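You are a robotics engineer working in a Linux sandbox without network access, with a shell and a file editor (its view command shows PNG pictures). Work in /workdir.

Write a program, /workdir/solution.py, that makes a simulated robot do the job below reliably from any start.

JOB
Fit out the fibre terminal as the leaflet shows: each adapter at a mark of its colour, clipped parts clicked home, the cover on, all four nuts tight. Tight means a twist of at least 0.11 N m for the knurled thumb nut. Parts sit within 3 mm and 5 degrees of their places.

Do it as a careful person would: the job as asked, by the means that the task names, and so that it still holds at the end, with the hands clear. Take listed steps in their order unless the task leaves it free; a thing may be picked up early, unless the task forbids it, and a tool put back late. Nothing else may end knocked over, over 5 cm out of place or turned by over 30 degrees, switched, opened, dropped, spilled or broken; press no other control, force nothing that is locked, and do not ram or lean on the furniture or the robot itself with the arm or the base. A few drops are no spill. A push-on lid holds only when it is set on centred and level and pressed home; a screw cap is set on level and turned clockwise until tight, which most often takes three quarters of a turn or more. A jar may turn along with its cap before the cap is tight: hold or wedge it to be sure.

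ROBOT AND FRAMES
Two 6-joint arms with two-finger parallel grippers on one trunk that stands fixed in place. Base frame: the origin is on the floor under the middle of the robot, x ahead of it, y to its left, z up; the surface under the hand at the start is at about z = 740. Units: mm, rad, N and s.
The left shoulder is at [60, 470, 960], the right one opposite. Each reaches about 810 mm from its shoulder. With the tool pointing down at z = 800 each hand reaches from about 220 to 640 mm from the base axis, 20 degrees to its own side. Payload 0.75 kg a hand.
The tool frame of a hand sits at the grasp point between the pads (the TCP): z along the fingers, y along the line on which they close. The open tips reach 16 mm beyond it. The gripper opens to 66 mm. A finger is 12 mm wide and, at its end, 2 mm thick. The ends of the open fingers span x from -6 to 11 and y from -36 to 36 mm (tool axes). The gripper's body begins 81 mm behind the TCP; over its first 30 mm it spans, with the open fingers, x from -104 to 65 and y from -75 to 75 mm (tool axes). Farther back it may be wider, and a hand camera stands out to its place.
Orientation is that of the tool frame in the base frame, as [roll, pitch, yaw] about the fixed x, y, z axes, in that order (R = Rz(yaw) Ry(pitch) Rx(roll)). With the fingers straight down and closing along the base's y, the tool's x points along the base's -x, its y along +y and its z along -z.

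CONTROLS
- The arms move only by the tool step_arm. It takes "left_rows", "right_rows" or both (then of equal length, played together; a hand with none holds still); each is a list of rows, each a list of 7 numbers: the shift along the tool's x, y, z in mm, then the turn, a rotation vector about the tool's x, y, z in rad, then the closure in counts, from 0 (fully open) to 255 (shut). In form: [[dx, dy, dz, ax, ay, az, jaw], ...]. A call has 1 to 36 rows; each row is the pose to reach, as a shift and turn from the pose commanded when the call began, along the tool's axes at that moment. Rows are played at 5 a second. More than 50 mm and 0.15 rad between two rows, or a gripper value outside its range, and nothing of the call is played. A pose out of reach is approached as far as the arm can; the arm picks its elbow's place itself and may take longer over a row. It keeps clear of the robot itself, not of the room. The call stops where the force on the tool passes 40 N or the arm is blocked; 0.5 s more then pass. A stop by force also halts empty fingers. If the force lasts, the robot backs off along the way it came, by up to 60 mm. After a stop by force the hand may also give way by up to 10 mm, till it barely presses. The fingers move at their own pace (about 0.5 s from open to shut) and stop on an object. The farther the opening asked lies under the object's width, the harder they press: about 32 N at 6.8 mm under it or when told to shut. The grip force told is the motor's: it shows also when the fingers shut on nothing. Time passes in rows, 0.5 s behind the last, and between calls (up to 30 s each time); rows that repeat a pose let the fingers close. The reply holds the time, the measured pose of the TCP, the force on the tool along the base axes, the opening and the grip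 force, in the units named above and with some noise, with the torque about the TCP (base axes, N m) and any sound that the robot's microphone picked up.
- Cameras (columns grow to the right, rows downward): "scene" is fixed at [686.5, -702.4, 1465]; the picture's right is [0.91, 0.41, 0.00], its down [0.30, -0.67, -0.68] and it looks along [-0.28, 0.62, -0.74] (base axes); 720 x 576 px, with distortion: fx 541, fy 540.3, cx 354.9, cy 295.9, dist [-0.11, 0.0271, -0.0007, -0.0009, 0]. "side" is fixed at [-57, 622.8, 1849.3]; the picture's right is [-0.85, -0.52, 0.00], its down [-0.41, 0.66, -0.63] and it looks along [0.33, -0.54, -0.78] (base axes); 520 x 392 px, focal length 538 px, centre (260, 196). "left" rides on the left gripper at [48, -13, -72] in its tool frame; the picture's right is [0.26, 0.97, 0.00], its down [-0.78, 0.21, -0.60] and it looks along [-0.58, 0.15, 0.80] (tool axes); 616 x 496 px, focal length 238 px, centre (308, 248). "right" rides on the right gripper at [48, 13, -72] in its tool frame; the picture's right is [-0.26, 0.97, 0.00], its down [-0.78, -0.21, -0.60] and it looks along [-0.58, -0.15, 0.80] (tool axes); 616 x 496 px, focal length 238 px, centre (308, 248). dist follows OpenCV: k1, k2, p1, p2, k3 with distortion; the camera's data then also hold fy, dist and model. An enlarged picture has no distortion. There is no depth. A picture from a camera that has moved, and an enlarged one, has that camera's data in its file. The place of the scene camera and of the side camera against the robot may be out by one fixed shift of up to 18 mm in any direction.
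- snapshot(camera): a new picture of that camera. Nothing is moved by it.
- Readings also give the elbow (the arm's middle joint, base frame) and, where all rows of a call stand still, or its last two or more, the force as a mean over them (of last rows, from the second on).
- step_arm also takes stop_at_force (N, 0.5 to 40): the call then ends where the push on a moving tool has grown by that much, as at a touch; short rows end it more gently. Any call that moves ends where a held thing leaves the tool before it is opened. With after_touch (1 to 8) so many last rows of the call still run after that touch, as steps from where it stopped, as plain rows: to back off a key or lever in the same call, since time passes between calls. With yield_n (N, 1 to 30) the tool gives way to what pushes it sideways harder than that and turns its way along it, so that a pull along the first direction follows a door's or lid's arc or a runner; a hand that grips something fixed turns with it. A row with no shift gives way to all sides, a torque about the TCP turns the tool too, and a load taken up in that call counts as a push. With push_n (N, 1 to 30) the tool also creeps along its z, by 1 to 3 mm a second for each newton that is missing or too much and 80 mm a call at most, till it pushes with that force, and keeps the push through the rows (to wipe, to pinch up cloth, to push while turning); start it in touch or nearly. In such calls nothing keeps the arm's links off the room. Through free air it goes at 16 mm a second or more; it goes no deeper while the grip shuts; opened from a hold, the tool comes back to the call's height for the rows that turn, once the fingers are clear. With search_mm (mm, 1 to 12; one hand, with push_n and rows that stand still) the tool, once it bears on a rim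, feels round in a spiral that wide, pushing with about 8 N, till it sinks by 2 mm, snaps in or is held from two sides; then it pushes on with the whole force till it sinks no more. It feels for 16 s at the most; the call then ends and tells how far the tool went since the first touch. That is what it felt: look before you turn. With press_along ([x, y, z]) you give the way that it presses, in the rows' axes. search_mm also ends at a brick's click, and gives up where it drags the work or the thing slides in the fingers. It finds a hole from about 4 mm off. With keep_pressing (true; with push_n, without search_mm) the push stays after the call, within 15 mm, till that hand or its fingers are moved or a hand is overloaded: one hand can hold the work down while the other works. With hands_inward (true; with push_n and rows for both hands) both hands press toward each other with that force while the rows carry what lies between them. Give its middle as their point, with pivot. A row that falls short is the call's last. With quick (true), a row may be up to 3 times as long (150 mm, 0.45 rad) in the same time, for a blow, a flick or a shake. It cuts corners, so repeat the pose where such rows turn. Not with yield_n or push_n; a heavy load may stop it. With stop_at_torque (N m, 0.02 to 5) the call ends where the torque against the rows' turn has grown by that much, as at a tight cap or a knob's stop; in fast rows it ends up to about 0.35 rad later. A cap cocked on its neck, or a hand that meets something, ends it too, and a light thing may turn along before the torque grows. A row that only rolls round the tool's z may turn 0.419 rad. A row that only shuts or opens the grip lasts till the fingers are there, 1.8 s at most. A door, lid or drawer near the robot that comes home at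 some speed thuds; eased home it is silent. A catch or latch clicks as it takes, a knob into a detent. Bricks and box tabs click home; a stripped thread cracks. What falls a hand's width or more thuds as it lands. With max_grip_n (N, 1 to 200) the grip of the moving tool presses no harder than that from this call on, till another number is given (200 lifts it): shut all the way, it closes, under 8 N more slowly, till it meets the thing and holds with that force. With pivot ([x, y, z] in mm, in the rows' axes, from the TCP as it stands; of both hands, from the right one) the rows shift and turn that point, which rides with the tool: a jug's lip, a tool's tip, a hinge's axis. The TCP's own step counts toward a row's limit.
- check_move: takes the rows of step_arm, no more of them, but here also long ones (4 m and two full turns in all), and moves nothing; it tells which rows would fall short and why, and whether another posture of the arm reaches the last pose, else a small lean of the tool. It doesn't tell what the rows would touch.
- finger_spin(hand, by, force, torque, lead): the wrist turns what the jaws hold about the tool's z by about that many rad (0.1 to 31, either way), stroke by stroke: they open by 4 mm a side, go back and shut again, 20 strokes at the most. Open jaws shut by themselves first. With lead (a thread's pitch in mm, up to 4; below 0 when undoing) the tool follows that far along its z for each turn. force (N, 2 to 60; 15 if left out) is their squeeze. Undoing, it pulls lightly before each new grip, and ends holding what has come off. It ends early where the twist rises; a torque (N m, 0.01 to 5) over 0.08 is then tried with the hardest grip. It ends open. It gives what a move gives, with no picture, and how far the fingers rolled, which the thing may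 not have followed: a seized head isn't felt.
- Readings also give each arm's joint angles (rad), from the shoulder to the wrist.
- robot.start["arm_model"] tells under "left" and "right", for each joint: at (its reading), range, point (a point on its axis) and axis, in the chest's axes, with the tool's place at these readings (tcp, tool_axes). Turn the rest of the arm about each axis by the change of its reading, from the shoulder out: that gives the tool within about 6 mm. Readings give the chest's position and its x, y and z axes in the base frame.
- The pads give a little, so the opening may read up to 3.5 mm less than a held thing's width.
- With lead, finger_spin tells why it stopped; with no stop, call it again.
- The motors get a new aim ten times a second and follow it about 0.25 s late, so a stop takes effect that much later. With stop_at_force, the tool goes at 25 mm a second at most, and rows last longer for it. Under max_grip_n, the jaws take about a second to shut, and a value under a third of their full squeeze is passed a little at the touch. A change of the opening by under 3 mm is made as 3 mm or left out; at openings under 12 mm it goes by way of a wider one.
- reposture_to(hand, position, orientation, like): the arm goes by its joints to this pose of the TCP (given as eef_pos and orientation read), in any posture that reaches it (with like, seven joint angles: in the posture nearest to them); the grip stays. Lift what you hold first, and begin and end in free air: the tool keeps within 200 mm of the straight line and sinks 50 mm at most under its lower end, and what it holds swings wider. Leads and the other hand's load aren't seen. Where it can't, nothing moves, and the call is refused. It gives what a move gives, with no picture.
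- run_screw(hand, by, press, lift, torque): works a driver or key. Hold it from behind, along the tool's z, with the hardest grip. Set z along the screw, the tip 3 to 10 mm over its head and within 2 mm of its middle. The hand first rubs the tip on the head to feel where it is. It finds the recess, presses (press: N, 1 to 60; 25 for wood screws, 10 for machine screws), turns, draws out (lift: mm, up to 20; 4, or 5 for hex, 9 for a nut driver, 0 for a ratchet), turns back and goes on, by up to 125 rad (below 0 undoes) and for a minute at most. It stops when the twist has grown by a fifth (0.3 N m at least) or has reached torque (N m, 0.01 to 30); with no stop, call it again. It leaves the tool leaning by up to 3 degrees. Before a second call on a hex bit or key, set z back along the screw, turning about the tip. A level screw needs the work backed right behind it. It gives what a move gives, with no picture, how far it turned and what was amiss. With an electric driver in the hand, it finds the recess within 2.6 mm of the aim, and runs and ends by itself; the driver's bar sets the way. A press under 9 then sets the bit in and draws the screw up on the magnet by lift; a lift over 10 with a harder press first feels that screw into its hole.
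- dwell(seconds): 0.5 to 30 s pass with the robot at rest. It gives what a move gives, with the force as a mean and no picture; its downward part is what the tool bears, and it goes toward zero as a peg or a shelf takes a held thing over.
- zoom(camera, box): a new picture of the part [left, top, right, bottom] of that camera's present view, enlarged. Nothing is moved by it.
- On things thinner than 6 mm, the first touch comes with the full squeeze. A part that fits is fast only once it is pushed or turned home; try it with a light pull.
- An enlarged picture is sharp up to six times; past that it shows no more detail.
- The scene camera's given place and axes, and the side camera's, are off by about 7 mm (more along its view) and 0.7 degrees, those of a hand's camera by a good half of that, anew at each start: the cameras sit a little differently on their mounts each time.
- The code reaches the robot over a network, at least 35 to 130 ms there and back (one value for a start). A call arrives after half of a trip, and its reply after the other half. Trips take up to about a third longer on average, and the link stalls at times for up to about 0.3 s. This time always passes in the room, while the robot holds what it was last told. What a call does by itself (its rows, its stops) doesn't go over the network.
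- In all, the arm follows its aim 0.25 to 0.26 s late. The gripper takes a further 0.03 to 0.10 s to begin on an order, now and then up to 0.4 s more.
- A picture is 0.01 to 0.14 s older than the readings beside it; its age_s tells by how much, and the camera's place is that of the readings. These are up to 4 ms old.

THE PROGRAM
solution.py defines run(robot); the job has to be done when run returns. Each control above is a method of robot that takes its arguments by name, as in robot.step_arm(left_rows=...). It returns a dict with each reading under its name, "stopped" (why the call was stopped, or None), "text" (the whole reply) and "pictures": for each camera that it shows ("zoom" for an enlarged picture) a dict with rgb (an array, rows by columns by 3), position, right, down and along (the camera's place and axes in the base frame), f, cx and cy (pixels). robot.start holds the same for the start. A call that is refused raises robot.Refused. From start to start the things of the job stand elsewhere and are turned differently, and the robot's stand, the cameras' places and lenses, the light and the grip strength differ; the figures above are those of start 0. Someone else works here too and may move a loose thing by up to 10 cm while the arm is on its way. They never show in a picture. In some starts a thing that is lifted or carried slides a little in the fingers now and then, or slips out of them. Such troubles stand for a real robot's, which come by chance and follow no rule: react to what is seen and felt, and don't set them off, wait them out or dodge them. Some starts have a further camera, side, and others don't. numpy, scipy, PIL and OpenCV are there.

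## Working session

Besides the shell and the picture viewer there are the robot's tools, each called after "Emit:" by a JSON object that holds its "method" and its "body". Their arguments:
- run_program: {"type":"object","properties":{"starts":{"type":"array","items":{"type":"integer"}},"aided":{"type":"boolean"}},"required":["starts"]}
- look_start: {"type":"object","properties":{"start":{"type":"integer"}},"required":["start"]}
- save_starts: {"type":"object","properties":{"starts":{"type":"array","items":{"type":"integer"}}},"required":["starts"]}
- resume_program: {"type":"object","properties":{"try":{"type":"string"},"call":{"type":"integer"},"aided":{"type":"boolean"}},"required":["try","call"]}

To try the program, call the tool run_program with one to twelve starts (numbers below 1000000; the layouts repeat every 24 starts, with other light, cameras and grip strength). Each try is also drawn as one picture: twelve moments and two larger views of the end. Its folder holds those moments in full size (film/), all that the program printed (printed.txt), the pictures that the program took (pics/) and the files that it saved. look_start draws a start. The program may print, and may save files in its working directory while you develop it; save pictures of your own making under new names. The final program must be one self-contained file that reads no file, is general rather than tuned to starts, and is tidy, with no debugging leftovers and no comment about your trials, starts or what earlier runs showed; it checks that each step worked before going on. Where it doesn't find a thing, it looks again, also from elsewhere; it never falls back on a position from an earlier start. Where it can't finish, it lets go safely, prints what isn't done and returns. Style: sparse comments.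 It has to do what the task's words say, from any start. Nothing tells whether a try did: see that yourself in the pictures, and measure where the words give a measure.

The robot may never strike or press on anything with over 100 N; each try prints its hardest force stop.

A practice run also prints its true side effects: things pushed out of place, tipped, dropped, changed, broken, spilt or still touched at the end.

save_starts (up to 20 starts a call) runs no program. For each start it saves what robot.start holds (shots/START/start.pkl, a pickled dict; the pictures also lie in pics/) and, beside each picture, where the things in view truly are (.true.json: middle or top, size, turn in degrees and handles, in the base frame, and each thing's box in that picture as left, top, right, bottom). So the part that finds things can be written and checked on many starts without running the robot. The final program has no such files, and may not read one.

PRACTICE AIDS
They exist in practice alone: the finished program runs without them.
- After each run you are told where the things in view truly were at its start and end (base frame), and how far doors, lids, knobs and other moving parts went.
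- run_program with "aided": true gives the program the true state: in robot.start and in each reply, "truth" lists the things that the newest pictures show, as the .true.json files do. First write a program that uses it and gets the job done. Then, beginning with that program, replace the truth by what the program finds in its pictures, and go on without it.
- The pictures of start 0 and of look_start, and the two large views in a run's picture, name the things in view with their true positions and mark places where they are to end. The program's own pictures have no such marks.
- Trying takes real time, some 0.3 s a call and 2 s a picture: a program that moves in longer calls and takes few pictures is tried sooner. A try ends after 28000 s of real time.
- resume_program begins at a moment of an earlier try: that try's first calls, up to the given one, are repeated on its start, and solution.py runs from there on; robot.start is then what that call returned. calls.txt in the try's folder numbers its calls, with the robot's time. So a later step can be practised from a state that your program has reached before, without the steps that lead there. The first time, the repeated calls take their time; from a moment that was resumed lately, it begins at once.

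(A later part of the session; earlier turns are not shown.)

```bash
cd /workdir; cat src/m_seat.py
```

```text
# ---------------------------------------------------------------- seating parts

LOOKS_IN_HAND = {cover: SHADED_COVER, splitter: NEAR_SPLITTER}
STILL_HELD = spread((1, 0.7, 0.3), (0.5, 0.7, 1.0)), (((0.7, 0.5, 0.2), 0.5, 0.001, 0.6),)
SLID = spread((4, 0.7, 4), (0.7, 9, 1.2)), (((2.5, 0.5, 2.5), (0.5, 6, 0.7), 0.001, 1.5), (0.6, (0.3, 2, 0.4), 0.003, 0.6))


class Seater(Surveyor):
    """Brings held parts into their sites."""

    def sight_shell(self, arm):
        """Fits the shell from where the hand is, as that arm sees it."""
        view, (things, others) = snapshot(arm), self.fitted_out()
        others += [] if self.held is None else [(self.held.kind.shape, inv(self.W) @ view.tool @ self.grasp)]
        edges = lambda T: Edges(view, things, T, others, floor=HERE)
        start, fits = inv(view.camera) @ self.W, []
        for stages in ([(1.5, 0.6, 0.005, 1.2)], [((9, 9, 1), (0.2, 0.2, 4), 0.003, 2.2), (2, 0.8, 0.005, 1.2)]):
            T = hunt(edges, start, SHELL.centre, stages, 500 if len(stages) == 1 else 3000)
            fits.append(refine([edges(T)], T, start, spread((20, 20, 2), (0.5, 0.5, 8)), (2, 1, 0.6)))
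            if fits[-1].support > 0.74 * self.veiled():
                break
        fit = max(fits, key=lambda fit: fit.support)
        LOG(view, fit, "shell")
        SAY("  shell %.2f" % fit.support, fit.count, gap(self.W, view.camera @ fit.T) * [1, 1, 1, 57, 57, 57])
        if fit.support < 0.62 * self.veiled():
            raise Lost(self.shell)
        self.shell.T = view.camera @ fit.T

    def sight_held(self, arm):
        """Fits the part in the fingers, first where it was and then as if it had slid between the pads."""
        kind = self.held.kind
        view = close_up(arm, apply(arm.tool @ self.grasp, kind.shape.centre), kind.radius + 6)
        T, shape = view.tool @ self.grasp, LOOKS_IN_HAND.get(kind, kind.shape)
        near, far = (fit_thing(view, shape, T, self.around(T[:3, 3]), info, stages, axes=view.tool[:3, :3])
                     for info, stages in (STILL_HELD, SLID))
        fit = far if far.support > near.support + (0.12 if kind is splitter else 0.07) else near
        LOG(view, fit, "held " + kind.name)
        SAY("  held %.2f %.2f" % (near.support, far.support), gap(T, near.world) * [1, 1, 1, 57, 57, 57], gap(T, far.world) * [1, 1, 1, 57, 57, 57])
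        self.grasp = inv(view.tool) @ fit.world
        if fit.support < (0.5 if kind is splitter else 0.6) or (fit.world[2, 2] < np.cos(rad(12)) and view.tool[2, 2] < -0.99):
            raise Trouble("the " + kind.name + " has shifted in the fingers")

    def home_tool(self, site, like):
        """The tool pose, turned much like the given one, at which the held part sits in its site."""
        R = (inv(self.W @ site.at) @ like @ self.grasp)[:3, :3]
        yaw = heading(R[:, 0]) if site.kind.round else round(heading(R[:, 0]) / PI) * PI
        return self.W @ site.at @ turned(Z, yaw) @ inv(self.grasp)

    def shows_seated(self, arm, site):
        self.sight_shell(arm)
        T = self.W @ site.at
        view = close_up(arm, apply(T, site.kind.shape.centre), site.kind.radius + 6)
        if view is None:
            return False
        others = [(shape, at) for shape, at in self.around(T[:3, 3]) if norm(at - T) > 0.1]
        loose = 2 if site.kind is nut and not site.tight else 0
        fit = fit_thing(view, site.kind.shape, shifted(T, Z * loose), others, spread((0.7, 0.7, 1 + loose), 0.7),
                        (((0.5, 0.5, 0.5 + loose), 0.5, 0.003, 0.7),))
        LOG(view, fit, "seat " + site.kind.name)
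        SAY("  seat %.2f" % fit.support, gap(T, fit.world) * [1, 1, 1, 57, 57, 57])
        off = gap(T, fit.world)[:3]
        if loose and fit.support > 0.65 and off[2] > 3.5 and site.turn > TURNS:
            site.turn = 0.0  # it has not taken the thread
        return fit.support > 0.65 and norm(off) < 3 + 2.5 * loose

    def confirm(self, site):
        """Looks for the site's part in its place, from where the hand is and then from other sides."""
        if not self.setbacks and self.shows_seated(self.hand, site):
            return
        point = apply(self.W @ site.at, site.kind.shape.centre)
        for yaw in CHANCE.uniform(0, PI) + np.arange(3) * 2 * PI / 3:
            found = self.outlook(self.arms, point, 150 + site.kind.radius / 2, yaws=yaw + np.array([-0.5, 0, 0.5]))
            if found is not None:
                self.travel(*found, jaw=OPEN)
                if self.shows_seated(found[0], site):
                    return
        site.filled = False
        self.loose.append(Part(site.kind, self.W @ site.at))
        raise Lost(self.loose[-1])

    def push(self, arm, aim, force, aside=np.zeros(3)):
        """The command that bears down with that force from a little under the tool's present height."""
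        sunk = shifted(aim, aside + Z * (arm.tool[2, 3] - 2.5 - aim[2, 3]))
        way = np.clip((arm.chain.ik(shifted(aim, 2 * aside - Z * 6)) - arm.chain.ik(aim)) / 0.002, -1, 1)
        return arm.command(arm.chain.ik(sunk), way) + arm.lead(-Z * force)

    def wriggle(self, arm, aim):
        """Eases a part that has caught high up and bears down on it again from other sides; returns whether it sinks."""
        caught = arm.tool[2, 3]
        aim = shifted(aim, Z * (caught - aim[2, 3]))
        tip = pose(apply(aim, Z * TIP))
        for lean, k, sign in product((0, 1), (0, 1), (1, -1)):
            axis = sign * self.W[:3, k]
            moved = tip @ turned(axis, rad(3)) @ inv(tip) @ aim if lean else shifted(aim, 1.5 * axis)
            arm.glide([arm.chain.ik(shifted(moved, Z * 2.5))] * 2, rest=False)
            for _ in range(2):
                arm.play([self.push(arm, moved, 3)] * 2)
            SAY("   wriggle", lean, k, sign, arm.tool[2, 3] - caught)
            if arm.tool[2, 3] < caught - 1.5:
                return True
        return False

    def press(self, arm, site, home, aim):
        """Pushes down ever harder, rocking where the part sticks, until it snaps or rests."""
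        snaps, height = arm.snaps, lambda: arm.tool[2, 3] - home[2, 3]
        most, caught = (24, max(0.68 * site.entry, 5)) if site.kind.clicks else (8, 5)
        for force in np.arange(4, most + 1, 4):
            for _ in range(5):
                before = height()
                arm.play([self.push(arm, aim, force)] * 2)
                SAY("   F", force, gap(home, arm.tool)[:3] * [1, 1, -1], arm.force, arm.heard())
                if arm.snaps > snaps:
                    return
                if height() > before - 0.8:
                    break
            if force in (4, 12) and height() > (2.0 if force == 4 else 0.5):
                ways = [0 * X] + [3.5 * sign * self.W[:3, k] for k in (0, 1) for sign in (1, -1)]
                arm.play([self.push(arm, aim, force, way) for way in ways[::-1] for _ in range(3)])
                SAY("   rock", gap(home, arm.tool)[:3] * [1, 1, -1], arm.force, arm.heard())
            if arm.snaps > snaps or (height() > caught and not self.wriggle(arm, aim)):
                return

    def enter(self, arm, site):
        """Lowers the held part until it is in its guides; returns the tool's home pose and the aim for it."""
        kind, bias = site.kind, np.zeros(3)
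        bite = 1.0 if kind is nut else 1.5 if kind is splitter else 2.5
        options = site_tools(site, self.W)
        inward = options[:, :3, 0] @ (self.W[:3, 3] - apply(self.W, site.at[:3, 3]))  # puts the camera over the shell
        home = self.home_tool(site, options[(strain(arm, options) - inward / 400).argmin()])
        self.travel(arm, shifted(home, Z * (site.entry + 10)))
        for attempt in range(8):
            self.check_hold(arm)
            W = self.W
            self.sight_shell(arm)
            if attempt and ((self.W - W) @ site.at)[2, 3] > 2.5:  # the part has stuck in its guides and lifts the shell
                SAY("  stuck")
                self.shell.T = W
                arm.glide([arm.chain.ik(shifted(aim, Z * (site.entry + h))) for h in (7, 4, 1, -1, -3)], rest=False)
                return home, aim
            self.sight_held(arm)
            home = self.home_tool(site, home)
            guided = apply(self.grasp, kind.guided)
            aim = arm.settle_over(shifted(home, Z * (site.entry + 3)), guided, 0.6, 5)
            aim = shifted(aim, bias - Z * (site.entry + 3))
            arm.glide([arm.chain.ik(shifted(aim, Z * (site.entry + h))) for h in (1, -1, -bite - 0.5, -bite - 2)], rest=False)
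            SAY("  tap", gap(home, arm.tool)[:3] * [1, 1, -1], "entry", site.entry, arm.force, arm.heard())
            if arm.tool[2, 3] - home[2, 3] > site.entry - bite:
                arm.play([self.push(arm, aim, 2)] * 2)
                SAY("  tap2", gap(home, arm.tool)[:3] * [1, 1, -1])
            miss = (apply(arm.tool, guided) - apply(home, guided)) * [1, 1, 0]
            depth, aside = home[2, 3] + site.entry - arm.tool[2, 3], norm(miss, axis=1).max()
            if depth > bite or aside < (1.1 if kind is nut and depth > 0 else 0.7):
                return home, aim
            bias = np.clip(bias - 0.4 * miss.mean(0), -1.5, 1.5)
            arm.slide(shifted(home, Z * (site.entry + 10)), 6)
        raise Trouble("the " + kind.name + " does not go in")


# ---------------------------------------------------------------- nuts

THREAD, TURNS, STROKE, TWIST = 4.8, 12 * PI, 2.8, 0.2
NUT_JAW, ROLL = 32.0, np.eye(6)[5]


class Fitter(Seater):
    def round_nut(self, arm, at, roll, pad):
        """The upright tool pose with a nut that far along the pads and the wrist rolled so."""
        R = leaning(0)
        for _ in range(3):
            T = pose(at - R @ (pad, 0, TIP + 7), R)
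            R = R @ rot(Z * wrap(roll - arm.chain.ik(T)[5]))
        return T

    def sight_nut(self, arm, at):
        view = close_up(arm, at + Z * 7, 20)
        stages = (((3, 3, 0.5), 0.1, 0.001, 1.4), ((0.8, 0.8, 0.3), 0.1, 0.001, 0.6))
        fit = view and fit_thing(view, NUT, pose(at), [(SHELL, self.W)], spread((6, 6, 0.5), 0.5), stages)
        LOG(view, fit, "nut")
        if not fit or fit.support < 0.65:
            raise Trouble("the nut is not on its stud")
        SAY("  nut %.2f" % fit.support, fit.world[:3, 3] - at, "in tool", apply(inv(view.tool), fit.world[:3, 3]))
        return np.r_[fit.world[:2, 3], at[2]]

    def regrip(self, arm, at, roll, pad):
        """Rolls the open fingers back and shuts them on the nut that stands about there."""
        arm.play([np.r_[arm.aim[:5], roll - arm.offset[5]]], jaw=NUT_JAW)
        at = self.sight_nut(arm, at)
        tool = self.round_nut(arm, at, roll, pad)
        if (np.abs(gap(tool, arm.tool)[:3]) > (1.2, 2, 2)).any():
            arm.settle_over(tool, [Z * TIP], 1.1, 3)
        arm.stay(3, jaw=0)
        if abs(arm.opening - 17) > 2.5:
            arm.stay(2, jaw=NUT_JAW)
            raise Trouble("the fingers missed the nut")
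        return at

    def bearing_down(self, arm, force):
        """What to add to the command so that the hand holds the shell still while it turns a nut."""
        return self.push(arm, arm.tool, force) - arm.command(arm.q)

    def spin(self, arm, site, by):
        """One stroke on a nut that should still run freely; returns whether it was felt to bind."""
        start, rest, aim = arm.q[5], arm.aim, arm.aim + self.bearing_down(arm, 3)
        before = arm.tool  #DEV
        whole = arm.play([aim + ROLL * a for a in np.linspace(0, by, int(by / 0.3) + 2)], stop_at_torque=0.25)
        binds, turn = not whole or arm.twist > np.median(arm.drags) + TWIST, arm.q[5] - start
        arm.drags += [] if binds else [arm.twist]
        site.turn += turn
        SAY("spin %.2f" % site.turn, (arm.tool - before)[:3, 3], "F", arm.force, "twist", arm.twist, arm.opening)
        arm.play([rest + ROLL * turn])
        arm.stay(2, jaw=NUT_JAW)
        return binds

    def wind(self, arm, site, at):
        """Turns the nut bit by bit until it holds or the pads ride up its knurl; returns the twist that it took."""
        start, rest, tool = arm.q[5], arm.aim, arm.tool
        aim, twists, openings = rest + self.bearing_down(arm, 7), [0.0], [arm.opening]
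        for turn in np.arange(0.2, 2.7, 0.2):
            pivoted = arm.chain.ik(pose(at) @ turned(Z, -turn) @ pose(-at) @ tool) - arm.chain.ik(tool)
            free = arm.play([aim + pivoted])
            twists.append(arm.twist - np.median(arm.drags))
            openings.append(arm.opening)
            held = np.convolve(twists, (0.5, 0.5), "valid").max()
            SAY("   wind %.2f" % (site.turn + arm.q[5] - start), twists[-1], arm.opening, apply(arm.tool @ inv(tool), at) - at, arm.force)
            slipping = held > TWIST and (twists[-1] < held - 0.05 or arm.opening > min(openings) + 0.6)
            if not free or slipping or held > 1.5 * TWIST or arm.opening < 14.5:
                break
        site.turn += arm.q[5] - start
        arm.play([rest + pivoted])
        arm.stay(2, jaw=NUT_JAW)
        return held

    def tighten(self, site):
        """Screws down the nut that sits on its stud, until it holds the twist."""
        arm, at, snug = self.hand, apply(self.W, site.at[:3, 3]), False
        if norm(apply(arm.tool, Z * (TIP + 7)) - at) > 20:
            arm = fitters(self.arms, site, self.W, (1.3, np.inf))[0]
            self.travel(arm, self.round_nut(arm, at + Z * 22, -STROKE, 0), jaw=NUT_JAW)
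        seat, winds = at[2], 0
        try:
            while not site.tight and winds < 6:
                at[2], free = seat + max(THREAD * (1 - site.turn / TURNS), 0), TURNS - 0.4 - site.turn
                if free > 0.5 and not snug:
                    at = self.regrip(arm, at, -STROKE, 0.8)
                    snug = self.spin(arm, site, min(free, 2 * STROKE))
                else:
                    at = self.regrip(arm, at, -1.3 + CHANCE.uniform(-1, 1) * (self.setbacks > 0), PAD_X)
                    site.tight, snug, winds = self.wind(arm, site, at) > TWIST - 0.01 * winds, False, winds + 1
                self.shell.T = shifted(self.W, (at - apply(self.W, site.at[:3, 3])) * [1, 1, 0])
        finally:
            arm.slide(shifted(arm.tool, Z * 30), 10, jaw=NUT_JAW)
        if not site.tight:
            raise Trouble("the nut does not come tight")
```

```bash
cd /workdir; cat src/n_job.py; cat src/c_models.py; cat dev/build.py; cat dev/x8.py
```

```text
# ---------------------------------------------------------------- the job

class Job(Fitter):
    def planner(self, part):
        return Planner(self.arms, lambda T: self.relief(part, [] if T is None else [Part(part.kind, T)]), part.kind)

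    def carry(self, part, move):
        if not self.pick(move.arm, part, move.grip):
            return False
        if shell_distance(part.middle[None], self.W[None, :2, 3], heading(self.W[:, :1])).max() <= 0:
            move.arm.slide(shifted(move.arm.tool, Z * 20), 5)
            self.sight_shell(move.arm)  # a wedged part would take it along
        self.set_down(move.arm, move.release)
        part.T, part.perched = levelled(part.kind, move.T), False
        return True

    def shove(self, part):
        """Drags a part that no grip gets round a little way, and has it looked for again."""
        own, without = Relief(self.ground, self.usable, [part]), self.relief(part)
        moves = filter(None, (dragging(arm, part, own, without, self.usable) for arm in self.arms))
        move = min(moves, key=lambda move: move.cost, default=None)
        if move and self.reach(move.arm, part, move.grip) is not None:
            arm, way = move.arm, (move.release - move.grip.tools)[:3, 3]
            aim = arm.tool
            for _ in range(3):
                arm.play([self.push(arm, aim, 3)] * 2)
            SAY("shove", way, (arm.tool - aim)[:3, 3], arm.force)
            arm.play([self.push(arm, aim, 3, way * s) for s in np.linspace(0, 1, 10)])
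            SAY("shoved", (arm.tool - aim)[:3, 3], arm.force)
            arm.slide(shifted(arm.tool, Z * 30), 10)
            part.T, self.shell.lost = move.T, part.perched
        elif part.perched:
            self.mirages.append(part)
        raise Lost(part, "cannot be taken as it lies")

    def shell_grip(self, goal):
        """An arm and grip with which the shell can be taken here and let go at the goal."""
        options = []
        for arm in self.arms:
            grips = carrying_grips(shell_kind, self.W).feasible(arm, self.relief())
            if len(grips):
                ends = goal @ inv(self.W) @ grips.tools
                cost = grips.cost + strain(arm, ends) + 9 * (np.abs(arm.chain.ik(ends) - arm.chain.ik(grips.tools))[:, 5] > 2.5)
                cost[Relief(self.ground, self.usable, []).clearance(ends, grips.opening) < 3] = np.inf
                options.append((cost.min(), arm, grips[cost.argmin()]))
        cost, arm, grip = min(options, key=lambda option: option[0], default=(np.inf, None, None))
        return (arm, grip) if cost < 6 else None

    def clearing(self, part, goal):
        """The best move that takes a part out of the shell's way."""
        def in_the_way(spots):
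            return swept_distance(spots, self.W, goal[None, :2, 3], yaws)[0] < 16 + part.kind.radius

        yaws = np.array([heading(self.W[:, 0]) + wrap(heading(goal[:, 0]) - heading(self.W[:, 0]))])
        around, without = self.relief(), self.relief(part, [Part(shell_kind, goal)])
        moves = [move for arm in self.arms
                 for move in carries(arm, part.kind, part.T, around, without, near_shoulders(self.arms, in_the_way))]
        return min(moves, key=lambda move: move.cost, default=None)

    def place_shell(self):
        """Draws the shell to where every site is within reach, after clearing its way."""
        sites = [site for site in self.sites if not site.done]
        self.rescue()
        places = shell_places(self.arms, self.W, sites, self.loose, self.usable)[:60]
        for limit, (goal, blockers) in product((1.1, 1.3, 3), places):
            if not all(fitters(self.arms, site, goal, (limit,)) for site in sites):
                continue
            if np.allclose(goal[:2], self.W[:2], atol=0.5):
                return
            found = self.shell_grip(goal)
            if found and all(self.clearing(part, goal) for part in blockers):
                break
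        else:
            raise Trouble("there is no place for the shell within reach")
        SAY("shell goal", goal[:2, 3], np.degrees(heading(goal[:, 0])), [part.kind.name for part in blockers])
        for part in blockers:
            moves = (self.clearing(part, goal) for _ in range(3))
            if not any(move and self.carry(part, move) for move in moves):
                raise Trouble("the shell's way cannot be cleared")
        arm, grip = found
        if not self.pick(arm, self.shell, grip):
            raise Trouble("the shell stands a little differently")
        start, turn = self.W, wrap(heading(goal[:, 0]) - heading(self.W[:, 0]))
        count = int(max(norm((goal - start)[:2, 3]) / 9, abs(turn) / 0.06)) + 2
        way = [shifted(start, (goal - start)[:3, 3] * s + Z * 3) @ turned(Z, turn * s) for s in np.linspace(0, 1, count)]
        arm.glide([arm.chain.ik(W @ inv(self.grasp)) for W in way + way[-1:] + [shifted(way[-1], -Z * 3.5)]])
        self.shell.T = levelled(shell_kind, arm.tool @ self.grasp)
        self.let_go(arm, rise=70)
        self.sight_shell(arm)

    def rescue(self):
        """Lays what has fallen on other things back on the table, unless it has fallen into its place."""
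        site = next(site for site in self.sites if not site.done)
        for part in [part for part in self.loose if part.perched]:
            kind, place = part.kind, Part(site.kind, self.W @ site.at)
            off, R = part.middle - place.middle, place.T[:3, :3].T @ part.T[:3, :3]
            if (kind is site.kind and not kind.clicks and not site.filled and norm(off[:2]) < 2.5
                    and off[2] < (site.entry + 1 if kind is nut else 2.5) and R[2, 2] > 0.99
                    and (kind.round or abs(R[0, 0]) > 0.99)):
                site.filled = True
                self.loose.remove(part)
                continue
            options = (self.planner(part).moves(part.T, self.arms, tip) for tip in (False, False, False, True))
            if self.setbacks in (5, 8) or not any(moves and self.carry(part, moves[0]) for moves in options):
                self.shove(part)

    def fetch(self, site):
        """Takes a part for the site, after setting it upright and within reach if need be; returns the arm."""
        takers = fitters(self.arms, site, self.W)
        for _ in range(20):
            parts = sorted((part for part in self.loose if part.kind is site.kind),
                           key=lambda part: norm(part.middle - self.W[:3, 3]))
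            if not parts:
                raise Trouble("no " + site.kind.name + " is to be seen")
            routes = ((part, self.planner(part).route(part.T, takers, depth)) for depth in range(5) for part in parts)
            part, route = next((pair for pair in routes if pair[1] is not None), (parts[0], None))
            if route is None:
                self.shove(part)
            if route:
                SAY("carry", part.kind.name, len(route), np.degrees(route[0].grip.tilt), route[0].T[:2, 3])
                self.carry(part, route[0])
            else:
                arm, grip = self.planner(part).take(part.T, takers) or (None, None)
                if arm and self.pick(arm, part, grip):
                    return arm
        raise Trouble("the " + site.kind.name + " could not be set upright within reach")

    def insert(self, site):
        """Brings a part into its site and lets go of it there."""
        kind, arm = site.kind, self.fetch(site)
        part, snaps = self.held, arm.snaps
        for attempt in range(3):
            home, aim = self.enter(arm, site)
            if kind is nut:
                site.turn, site.tight = 0.0, False
                arm.play([arm.command(arm.q)])
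                self.spin(arm, site, STROKE - arm.q[5])
                self.held, site.filled = None, True
                return self.loose.remove(part)
            if arm.snaps == snaps:
                self.press(arm, site, home, aim)
            self.check_hold(arm)
            if arm.snaps > snaps or (not kind.clicks and arm.tool[2, 3] < home[2, 3] + 3):
                self.let_go(arm)
                self.loose.remove(part)
                site.filled = True
                return
            aside, height = abs(gap(home, arm.tool)[1]), arm.tool[2, 3] - home[2, 3]
            arm.slide(shifted(home, Z * (site.entry + 10)), 4)
            if kind.alike and kind.clicks and aside < 1.7 + 0.5 * attempt and height < (4 if attempt else 0.5):
                part.T = kind.upended(part.T)
                raise Trouble("the " + kind.name + " does not click, so it is upside down")
        raise Trouble("the " + kind.name + " does not go home")

    def install(self, site):
        hiding = site.kind in (deck, cover) and not self.setbacks  # these would hide what has fallen into the shell
        for kind in self.missing() if not site.filled else ():
            if hiding or (kind is site.kind and not any(part.kind is kind for part in self.loose)):
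                self.search(Part(kind, self.W @ site.at))
        self.rescue()
        if not site.filled:
            ahead = [other for other in self.sites if not other.done] if site.kind in (deck, cover) else [site]
            if not all(fitters(self.arms, other, self.W) for other in ahead):
                self.place_shell()
            self.insert(site)
        elif site.kind is nut and not site.tight:
            self.confirm(site)
        if site.kind is nut and not site.tight:
            self.tighten(site)
        if not site.kind.clicks:
            self.confirm(site)
        elif not site.done:
            site.done = True
            self.sight_shell(self.hand)
        site.done = True

    def recover(self):
        """Frees the hand and brings what is known of the bench up to date."""
        arm, part = self.hand, self.held
        near, bumped = arm.tool[:3, 3], arm.stop and "left the tool" not in arm.stop
        if part is self.shell or (part is not None and self.dropped(arm)):
            part.T, part.lost = arm.tool @ self.grasp, True
            if part is self.shell:
                part.T = levelled(shell_kind, part.T)
            self.let_go(arm)
        elif part is not None:
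            self.set_down(arm, shifted(self.taken_at, Z * 0.7))
        if self.shell.lost or bumped or self.setbacks in (4, 8):
            arm.stay(3, jaw=OPEN)
            _, view, fit = self.find_shell(self.arms, [self.W])
            self.shell.T, self.shell.lost = view.camera @ fit.T, False
        if self.setbacks in (3, 6):
            self.recheck(near)
        for part in [part for part in self.loose if part.lost]:
            self.loose.remove(part)
            self.search(part)

    def persist(self, step, *arguments, tries=12):
        """Runs a step, and after each trouble puts things in order and runs it again."""
        self.snags = []
        for self.setbacks in range(tries):
            try:
                if self.setbacks and self.sites:
                    self.recover()
                return step(*arguments)
            except (Trouble, self.robot.Refused) as error:
                trouble = str(error)
                print("Trying again:", trouble)
                SAY("  at call", self.robot.n)
        raise Trouble(trouble)

    def prepare(self):
        self.sites = leaflet_steps(self.get_bearings())
        self.survey()

    def work(self):
        self.persist(self.prepare, tries=2)
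        self.persist(self.place_shell)
        for site in self.sites:
            MARK_STEP(self, site)
            self.persist(self.install, site)

    def finish(self):
        """Puts back whatever is still held and takes both hands away."""
        if self.held is not None:
            self.persist(self.recover, tries=2)
        for arm in self.arms:
            self.persist(self.park, arm, tries=2)


def run(robot):
    job = Job(robot)
    for stage in (job.work, job.finish):
        try:
            stage()
        except Trouble as trouble:
            print("Stopped:", trouble)
    left = [site.kind.name for site in job.sites if not site.done]
    print("Not done: " + (", ".join(left) or "any step") if left or not job.sites else "The terminal is fitted out.")


# ---------------------------------------------------------------- the terminal's parts, origins in the middle of their feet

SLOTS = [29 * (k - 2.5) for k in range(6)]
NOTCHES, POSTS, PINS = (-72, -42), (-70, -26), (1, 87)
CLAMP_STUDS, COVER_STUDS = (-83, -31), (-111, 111)
MARK_Y = -53.5


def both(rows, axis=0):
    """Boxes together with their mirror images."""
    return rows + [r[:2 * axis] + (-r[2 * axis], -r[2 * axis + 1]) + r[2 * axis + 2:] for r in rows]


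def painted(rows, material):
    return [r + (material,) for r in rows]


def shell_shape():
    boxes = both([(97, 100, -68, 68, 0, 22), (100, 111, -7.5, 7.5, 0, 20)])
    boxes += [(-100, 100, -68, 68, 0, 4), (-100, 100, 65, 68, 0, 7.1), (-100, 100, -68, -59, 0, 11.3),
              (-100, -79.85, 65, 68, 0, 22), (-64.15, -49.85, 65, 68, 0, 22), (-34.15, 100, 65, 68, 0, 22),
              (-91, -23, 31, 45, 0, 12), (14.8, 77.2, -38.2, -36.15, 0, 9.8), (14.8, 77.2, -21.85, -19.8, 0, 9.8),
              (14.8, 16.85, -38.2, -19.8, 0, 9.8), (75.15, 77.2, -38.2, -19.8, 0, 9.8)]
    for a, b in zip([None] + SLOTS, SLOTS + [None]):
        for half, y0, y1, top in ((6.85, -68, -65.85, 22), (6.85, -61.15, -59, 22), (10.75, -65.85, -61.15, 19)):
            boxes.append((-100 if a is None else a + half, 100 if b is None else b - half, y0, y1, 0, top))
    marks = [(x - 6, x + 6, MARK_Y - 4, MARK_Y + 4, 4, 4.05, MARK) for x in SLOTS]
    white = ([(x, 0, 7.5, 0, 35) for x in COVER_STUDS] + [(x, -10, 5, 0, 15.5) for x in POSTS]
             + [(x, -10, 3.35, 18.25, 18.3) for x in POSTS] + [(x, 20, 6, 0, 15.65) for x in PINS]
             + [(x, 20, 2.45, 15.65, 25.65) for x in PINS])
    steel = [(x, 0, 2.5, 35, 47.3) for x in COVER_STUDS] + [(x, 38, 2.5, 12, 25.9) for x in CLAMP_STUDS]
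    return Shape(painted(boxes, WHITE) + marks, painted(white, WHITE) + painted(steel, STEEL))


def adapter_shape(colour, rounding):
    """Rounded edges make it look thinner than it is."""
    ports = both(both([(0.75, 5.45, 12.5, 13.65, 2.45, 7.6, WHITE)]), 1)
    return Shape([(-x, x, -y, y, rounding, 10 - rounding, colour) for x, y in ((6.4, 13.4), (10.4, 1.45))] + ports)


def deck_shape():
    frame = both([(2.85, 35.15, 12.15, 14.15, 0, 8.4), (5.7, 32.3, 11.3, 12.2, 0, 3.9)], 1)
    frame += [(x, x + 2, -14.15, 14.15, 0, 8.4) for x in (2.85, 33.15)]
    boxes = [(-49.9, 49.9, -26.9, 26.9, 0, 3.6)] + both([(-49.9, 49.9, 24, 26.9, 0, 10.45)], 1) + both(frame)
    return Shape(painted(boxes, SLATE), [(x, 0, 2.85, 3.6, 3.65, STEEL) for x in (-43, 43)])


def cover_shape(handle_colour):
    handle = [(-32, 32, -8, 8, 18, 31.6), (-30.5, 30.5, -6.5, 6.5, 33.3, 33.35)]
    return Shape(painted(handle, handle_colour) + both([(99.1, 120, -9, 9, 12.7, 18, WHITE)]),
                 [(x, 0, 3.1, 18, 18.05, HOLE) for x in COVER_STUDS])


HERE = np.eye(4)
SHELL, DECK, COVER, SHADED_COVER = shell_shape(), deck_shape(), cover_shape(WHITE), cover_shape(STEEL)
SPOOL = Shape(cyls=[(0, 0, 19.4, 14.4, 16.8, YELLOW), (0, 0, 15.65, 0, 14.4, YELLOW), (0, 0, 5.2, 16.8, 16.85, HOLE)])
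NUT = Shape(cyls=[(0, 0, 9.13, 3.8, 13.7, BLACK), (0, 0, 6.2, 0, 3.8, BLACK), (0, 0, 2.8, 13.7, 13.75, HOLE)])
CLAMP = Shape([(-33.8, 33.8, -6.85, 6.85, 0, 7.6, RED)], [(x, 0, 3.05, 7.6, 7.65, HOLE) for x in (-26, 26)])
GROMMET = Shape(painted(both([(-10.45, 10.45, 2.5, 5.45, 0, 15)], 1) + [(-7.3, 7.3, -2.5, 2.5, 1.2, 15)], BLACK))
HOLDER = Shape(painted([(-13, 13, -11, 11, 0, 10.6)]
                       + [(-13, 13, y - 0.8, y + 0.8, 10.6, 14.7) for y in np.arange(-3, 4) * 3.4], ORANGE))
SPLITTER = Shape([(-27.3, 27.3, -5.35, 5.35, 0.3, 14.4, STEEL)] + both([(24, 28, -6, 6, 1, 13.6, SLATE)]))
NEAR_SPLITTER = Shape([(-27.4, 27.4, -5.5, 5.5, 0.5, 14.5, STEEL), (-26.6, 26.6, -4.8, 4.8, 14.5, 14.9, GLASS)]
                      + both([(24, 27.8, -5.8, 5.8, 0.6, 13.6, STEEL)]))
import glob,ast,sys,re
src=''.join(open(f).read() for f in sorted(glob.glob('/workdir/src/*.py')))
tree=ast.parse(src); kill=set()
for n in ast.walk(tree):
    if isinstance(n,ast.Expr) and isinstance(n.value,ast.Call) and getattr(n.value.func,'id','') in('SAY','LOG','DEV','MARK_STEP'):
        kill|=set(range(n.lineno,n.end_lineno+1))
lines=[l for i,l in enumerate(src.split('\n'),1) if i not in kill and not l.endswith('#DEV')]
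out='\n'.join(lines)
ast.parse(out)
open(sys.argv[1] if len(sys.argv)>1 else '/workdir/solution.py','w').write(out)
print(len(lines),'lines; longest',max(map(len,lines)))
t=ast.parse(out)
names=[n.id for n in ast.walk(t) if isinstance(n,ast.Name) and isinstance(n.ctx,ast.Load)]+[n.attr for n in ast.walk(t) if isinstance(n,ast.Attribute) and isinstance(n.ctx,ast.Load)]
for n in ast.walk(t):
    if isinstance(n,(ast.FunctionDef,ast.ClassDef)) and n.name not in names and not n.name.startswith('__'): print('unused',n.name)
    if isinstance(n,ast.Attribute) and isinstance(n.ctx,ast.Store) and n.attr not in names: print('unused attr',n.attr,n.lineno)
for n in t.body:
    if isinstance(n,ast.Assign):
        for m in ast.walk(n):
            if isinstance(m,ast.Name) and isinstance(m.ctx,ast.Store) and m.id not in names: print('unused const',m.id)
for f in ast.walk(t):
    if isinstance(f,ast.FunctionDef):
        loads={n.id for n in ast.walk(f) if isinstance(n,ast.Name) and isinstance(n.ctx,ast.Load)}
        for n in ast.walk(f):
            if isinstance(n,ast.Name) and isinstance(n.ctx,ast.Store) and n.id not in loads and n.id!='_': print('unused local',f.name,n.id)
        for a in f.args.args:
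            if a.arg not in loads and a.arg!='self': print('unused arg',f.name,a.arg)
import builtins
defined={n.id for n in ast.walk(t) if isinstance(n,ast.Name) and isinstance(n.ctx,ast.Store)}|{n.name for n in ast.walk(t) if isinstance(n,(ast.FunctionDef,ast.ClassDef))}|{n.arg for n in ast.walk(t) if isinstance(n,ast.arg)}|{(a.asname or a.name) for n in ast.walk(t) if isinstance(n,(ast.Import,ast.ImportFrom)) for a in n.names}|{n.name for n in ast.walk(t) if isinstance(n,ast.ExceptHandler)}|set(dir(builtins))
for n in ast.walk(t):
    if isinstance(n,ast.Name) and n.id not in defined: print('UNDEFINED',n.id,n.lineno)
from x5 import *
import lib
from truth import truth
def mark(b,site):
    k=b.sites.index(site); save(b,'s%02d.pkl'%k); SAY('=== site',k,site.kind.name,'call',b.robot.n,'t',b.robot.t,'real',time.time()-T0,'cpu',time.process_time(),'rss',__import__('resource').getrusage(0).ru_maxrss//1024)
lib.MARK_STEP=mark
T0=time.time()
def full(robot):
    try: lib.run(Proxy(robot))
    except Exception: traceback.print_exc(file=sys.stdout)
    import resource
    SAY('END real',time.time()-T0,'cpu',time.process_time(),'rss',resource.getrusage(0).ru_maxrss//1024); print('\n'*1500)
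def resume(robot,name,ks=None,prep=None):
    try:
        b=load(name,Job,robot)
        if prep: prep(b)
        for k,site in enumerate(b.sites):
            if not site.done and (ks is None or k in ks): mark(b,site); b.persist(b.install,site)
        b.finish()
    except Exception: traceback.print_exc(file=sys.stdout)
    SAY('END real',time.time()-T0); print('\n'*1500)
def which(robot):
    p=np.array(robot.start['right_eef_pos'])
    for d in glob.glob('/workdir/shots/*'):
        s=pickle.load(open(d+'/start.pkl','rb'))
        if norm(np.array(s['right_eef_pos'])-p)<1.5 and norm(np.array(s['left_eef_pos'])-robot.start['left_eef_pos'])<1.5: return int(d.split('/')[-1])
class Clumsy(Proxy):
    """drops held parts on purpose"""
    job=None; rate=0.3; rng=np.random.default_rng(5); last=-99
    def step_arm(s,**a):
        f=Proxy.__getattr__(s,'step_arm'); j=s.job
        key=[k for k in a if k.endswith('_rows')][0]; rows=a[key]
        if j and j.held is not None and j.held.kind not in (shell_kind,) and len(rows)>9 and key.startswith(j.hand.name) and norm(rows[-1][:2])>60 and (s.n>s.last+100 and s.rng.random()<s.rate if s.kinds is None else j.held.kind.name in s.kinds and norm(j.hand.tool[:2,3]-j.W[:2,3])>100):
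            k=int(s.rng.uniform(0.45,0.95)*len(rows)); s.last=s.n
            if s.kinds is not None: s.kinds.remove(j.held.kind.name)
            wide=int(255*(1-min(j.hand.opening+14,66)/66))
            r=f(**{key:rows[:k-2]+[x[:6]+[wide] for x in rows[k-2:k]]+[rows[k-1][:6]+[wide]]})
            r=f(**{key:[[0]*6+[255]]*3})
            r['stopped']='the held thing left the tool'
            SAY('INJECTED drop',j.held.kind.name,'row',k,'of',len(rows),r[j.hand.name+'_eef_pos'],'in shell',apply(inv(j.W),r[j.hand.name+'_eef_pos']))
            return r
        return f(**a)
def mixed(clumsy):
    def run(robot):
        w=which(robot); SAY('start',w)
        if w not in clumsy: return full(robot)
        p=Clumsy(robot); p.kinds=clumsy[w]; p.rng=np.random.default_rng(w); init=Job.__init__
        def spy(s,r): init(s,r); p.job=s
        Job.__init__=spy
        try: lib.run(p)
        except Exception: traceback.print_exc(file=sys.stdout)
        SAY('END real',time.time()-T0); print('\n'*1500)
    return run
```

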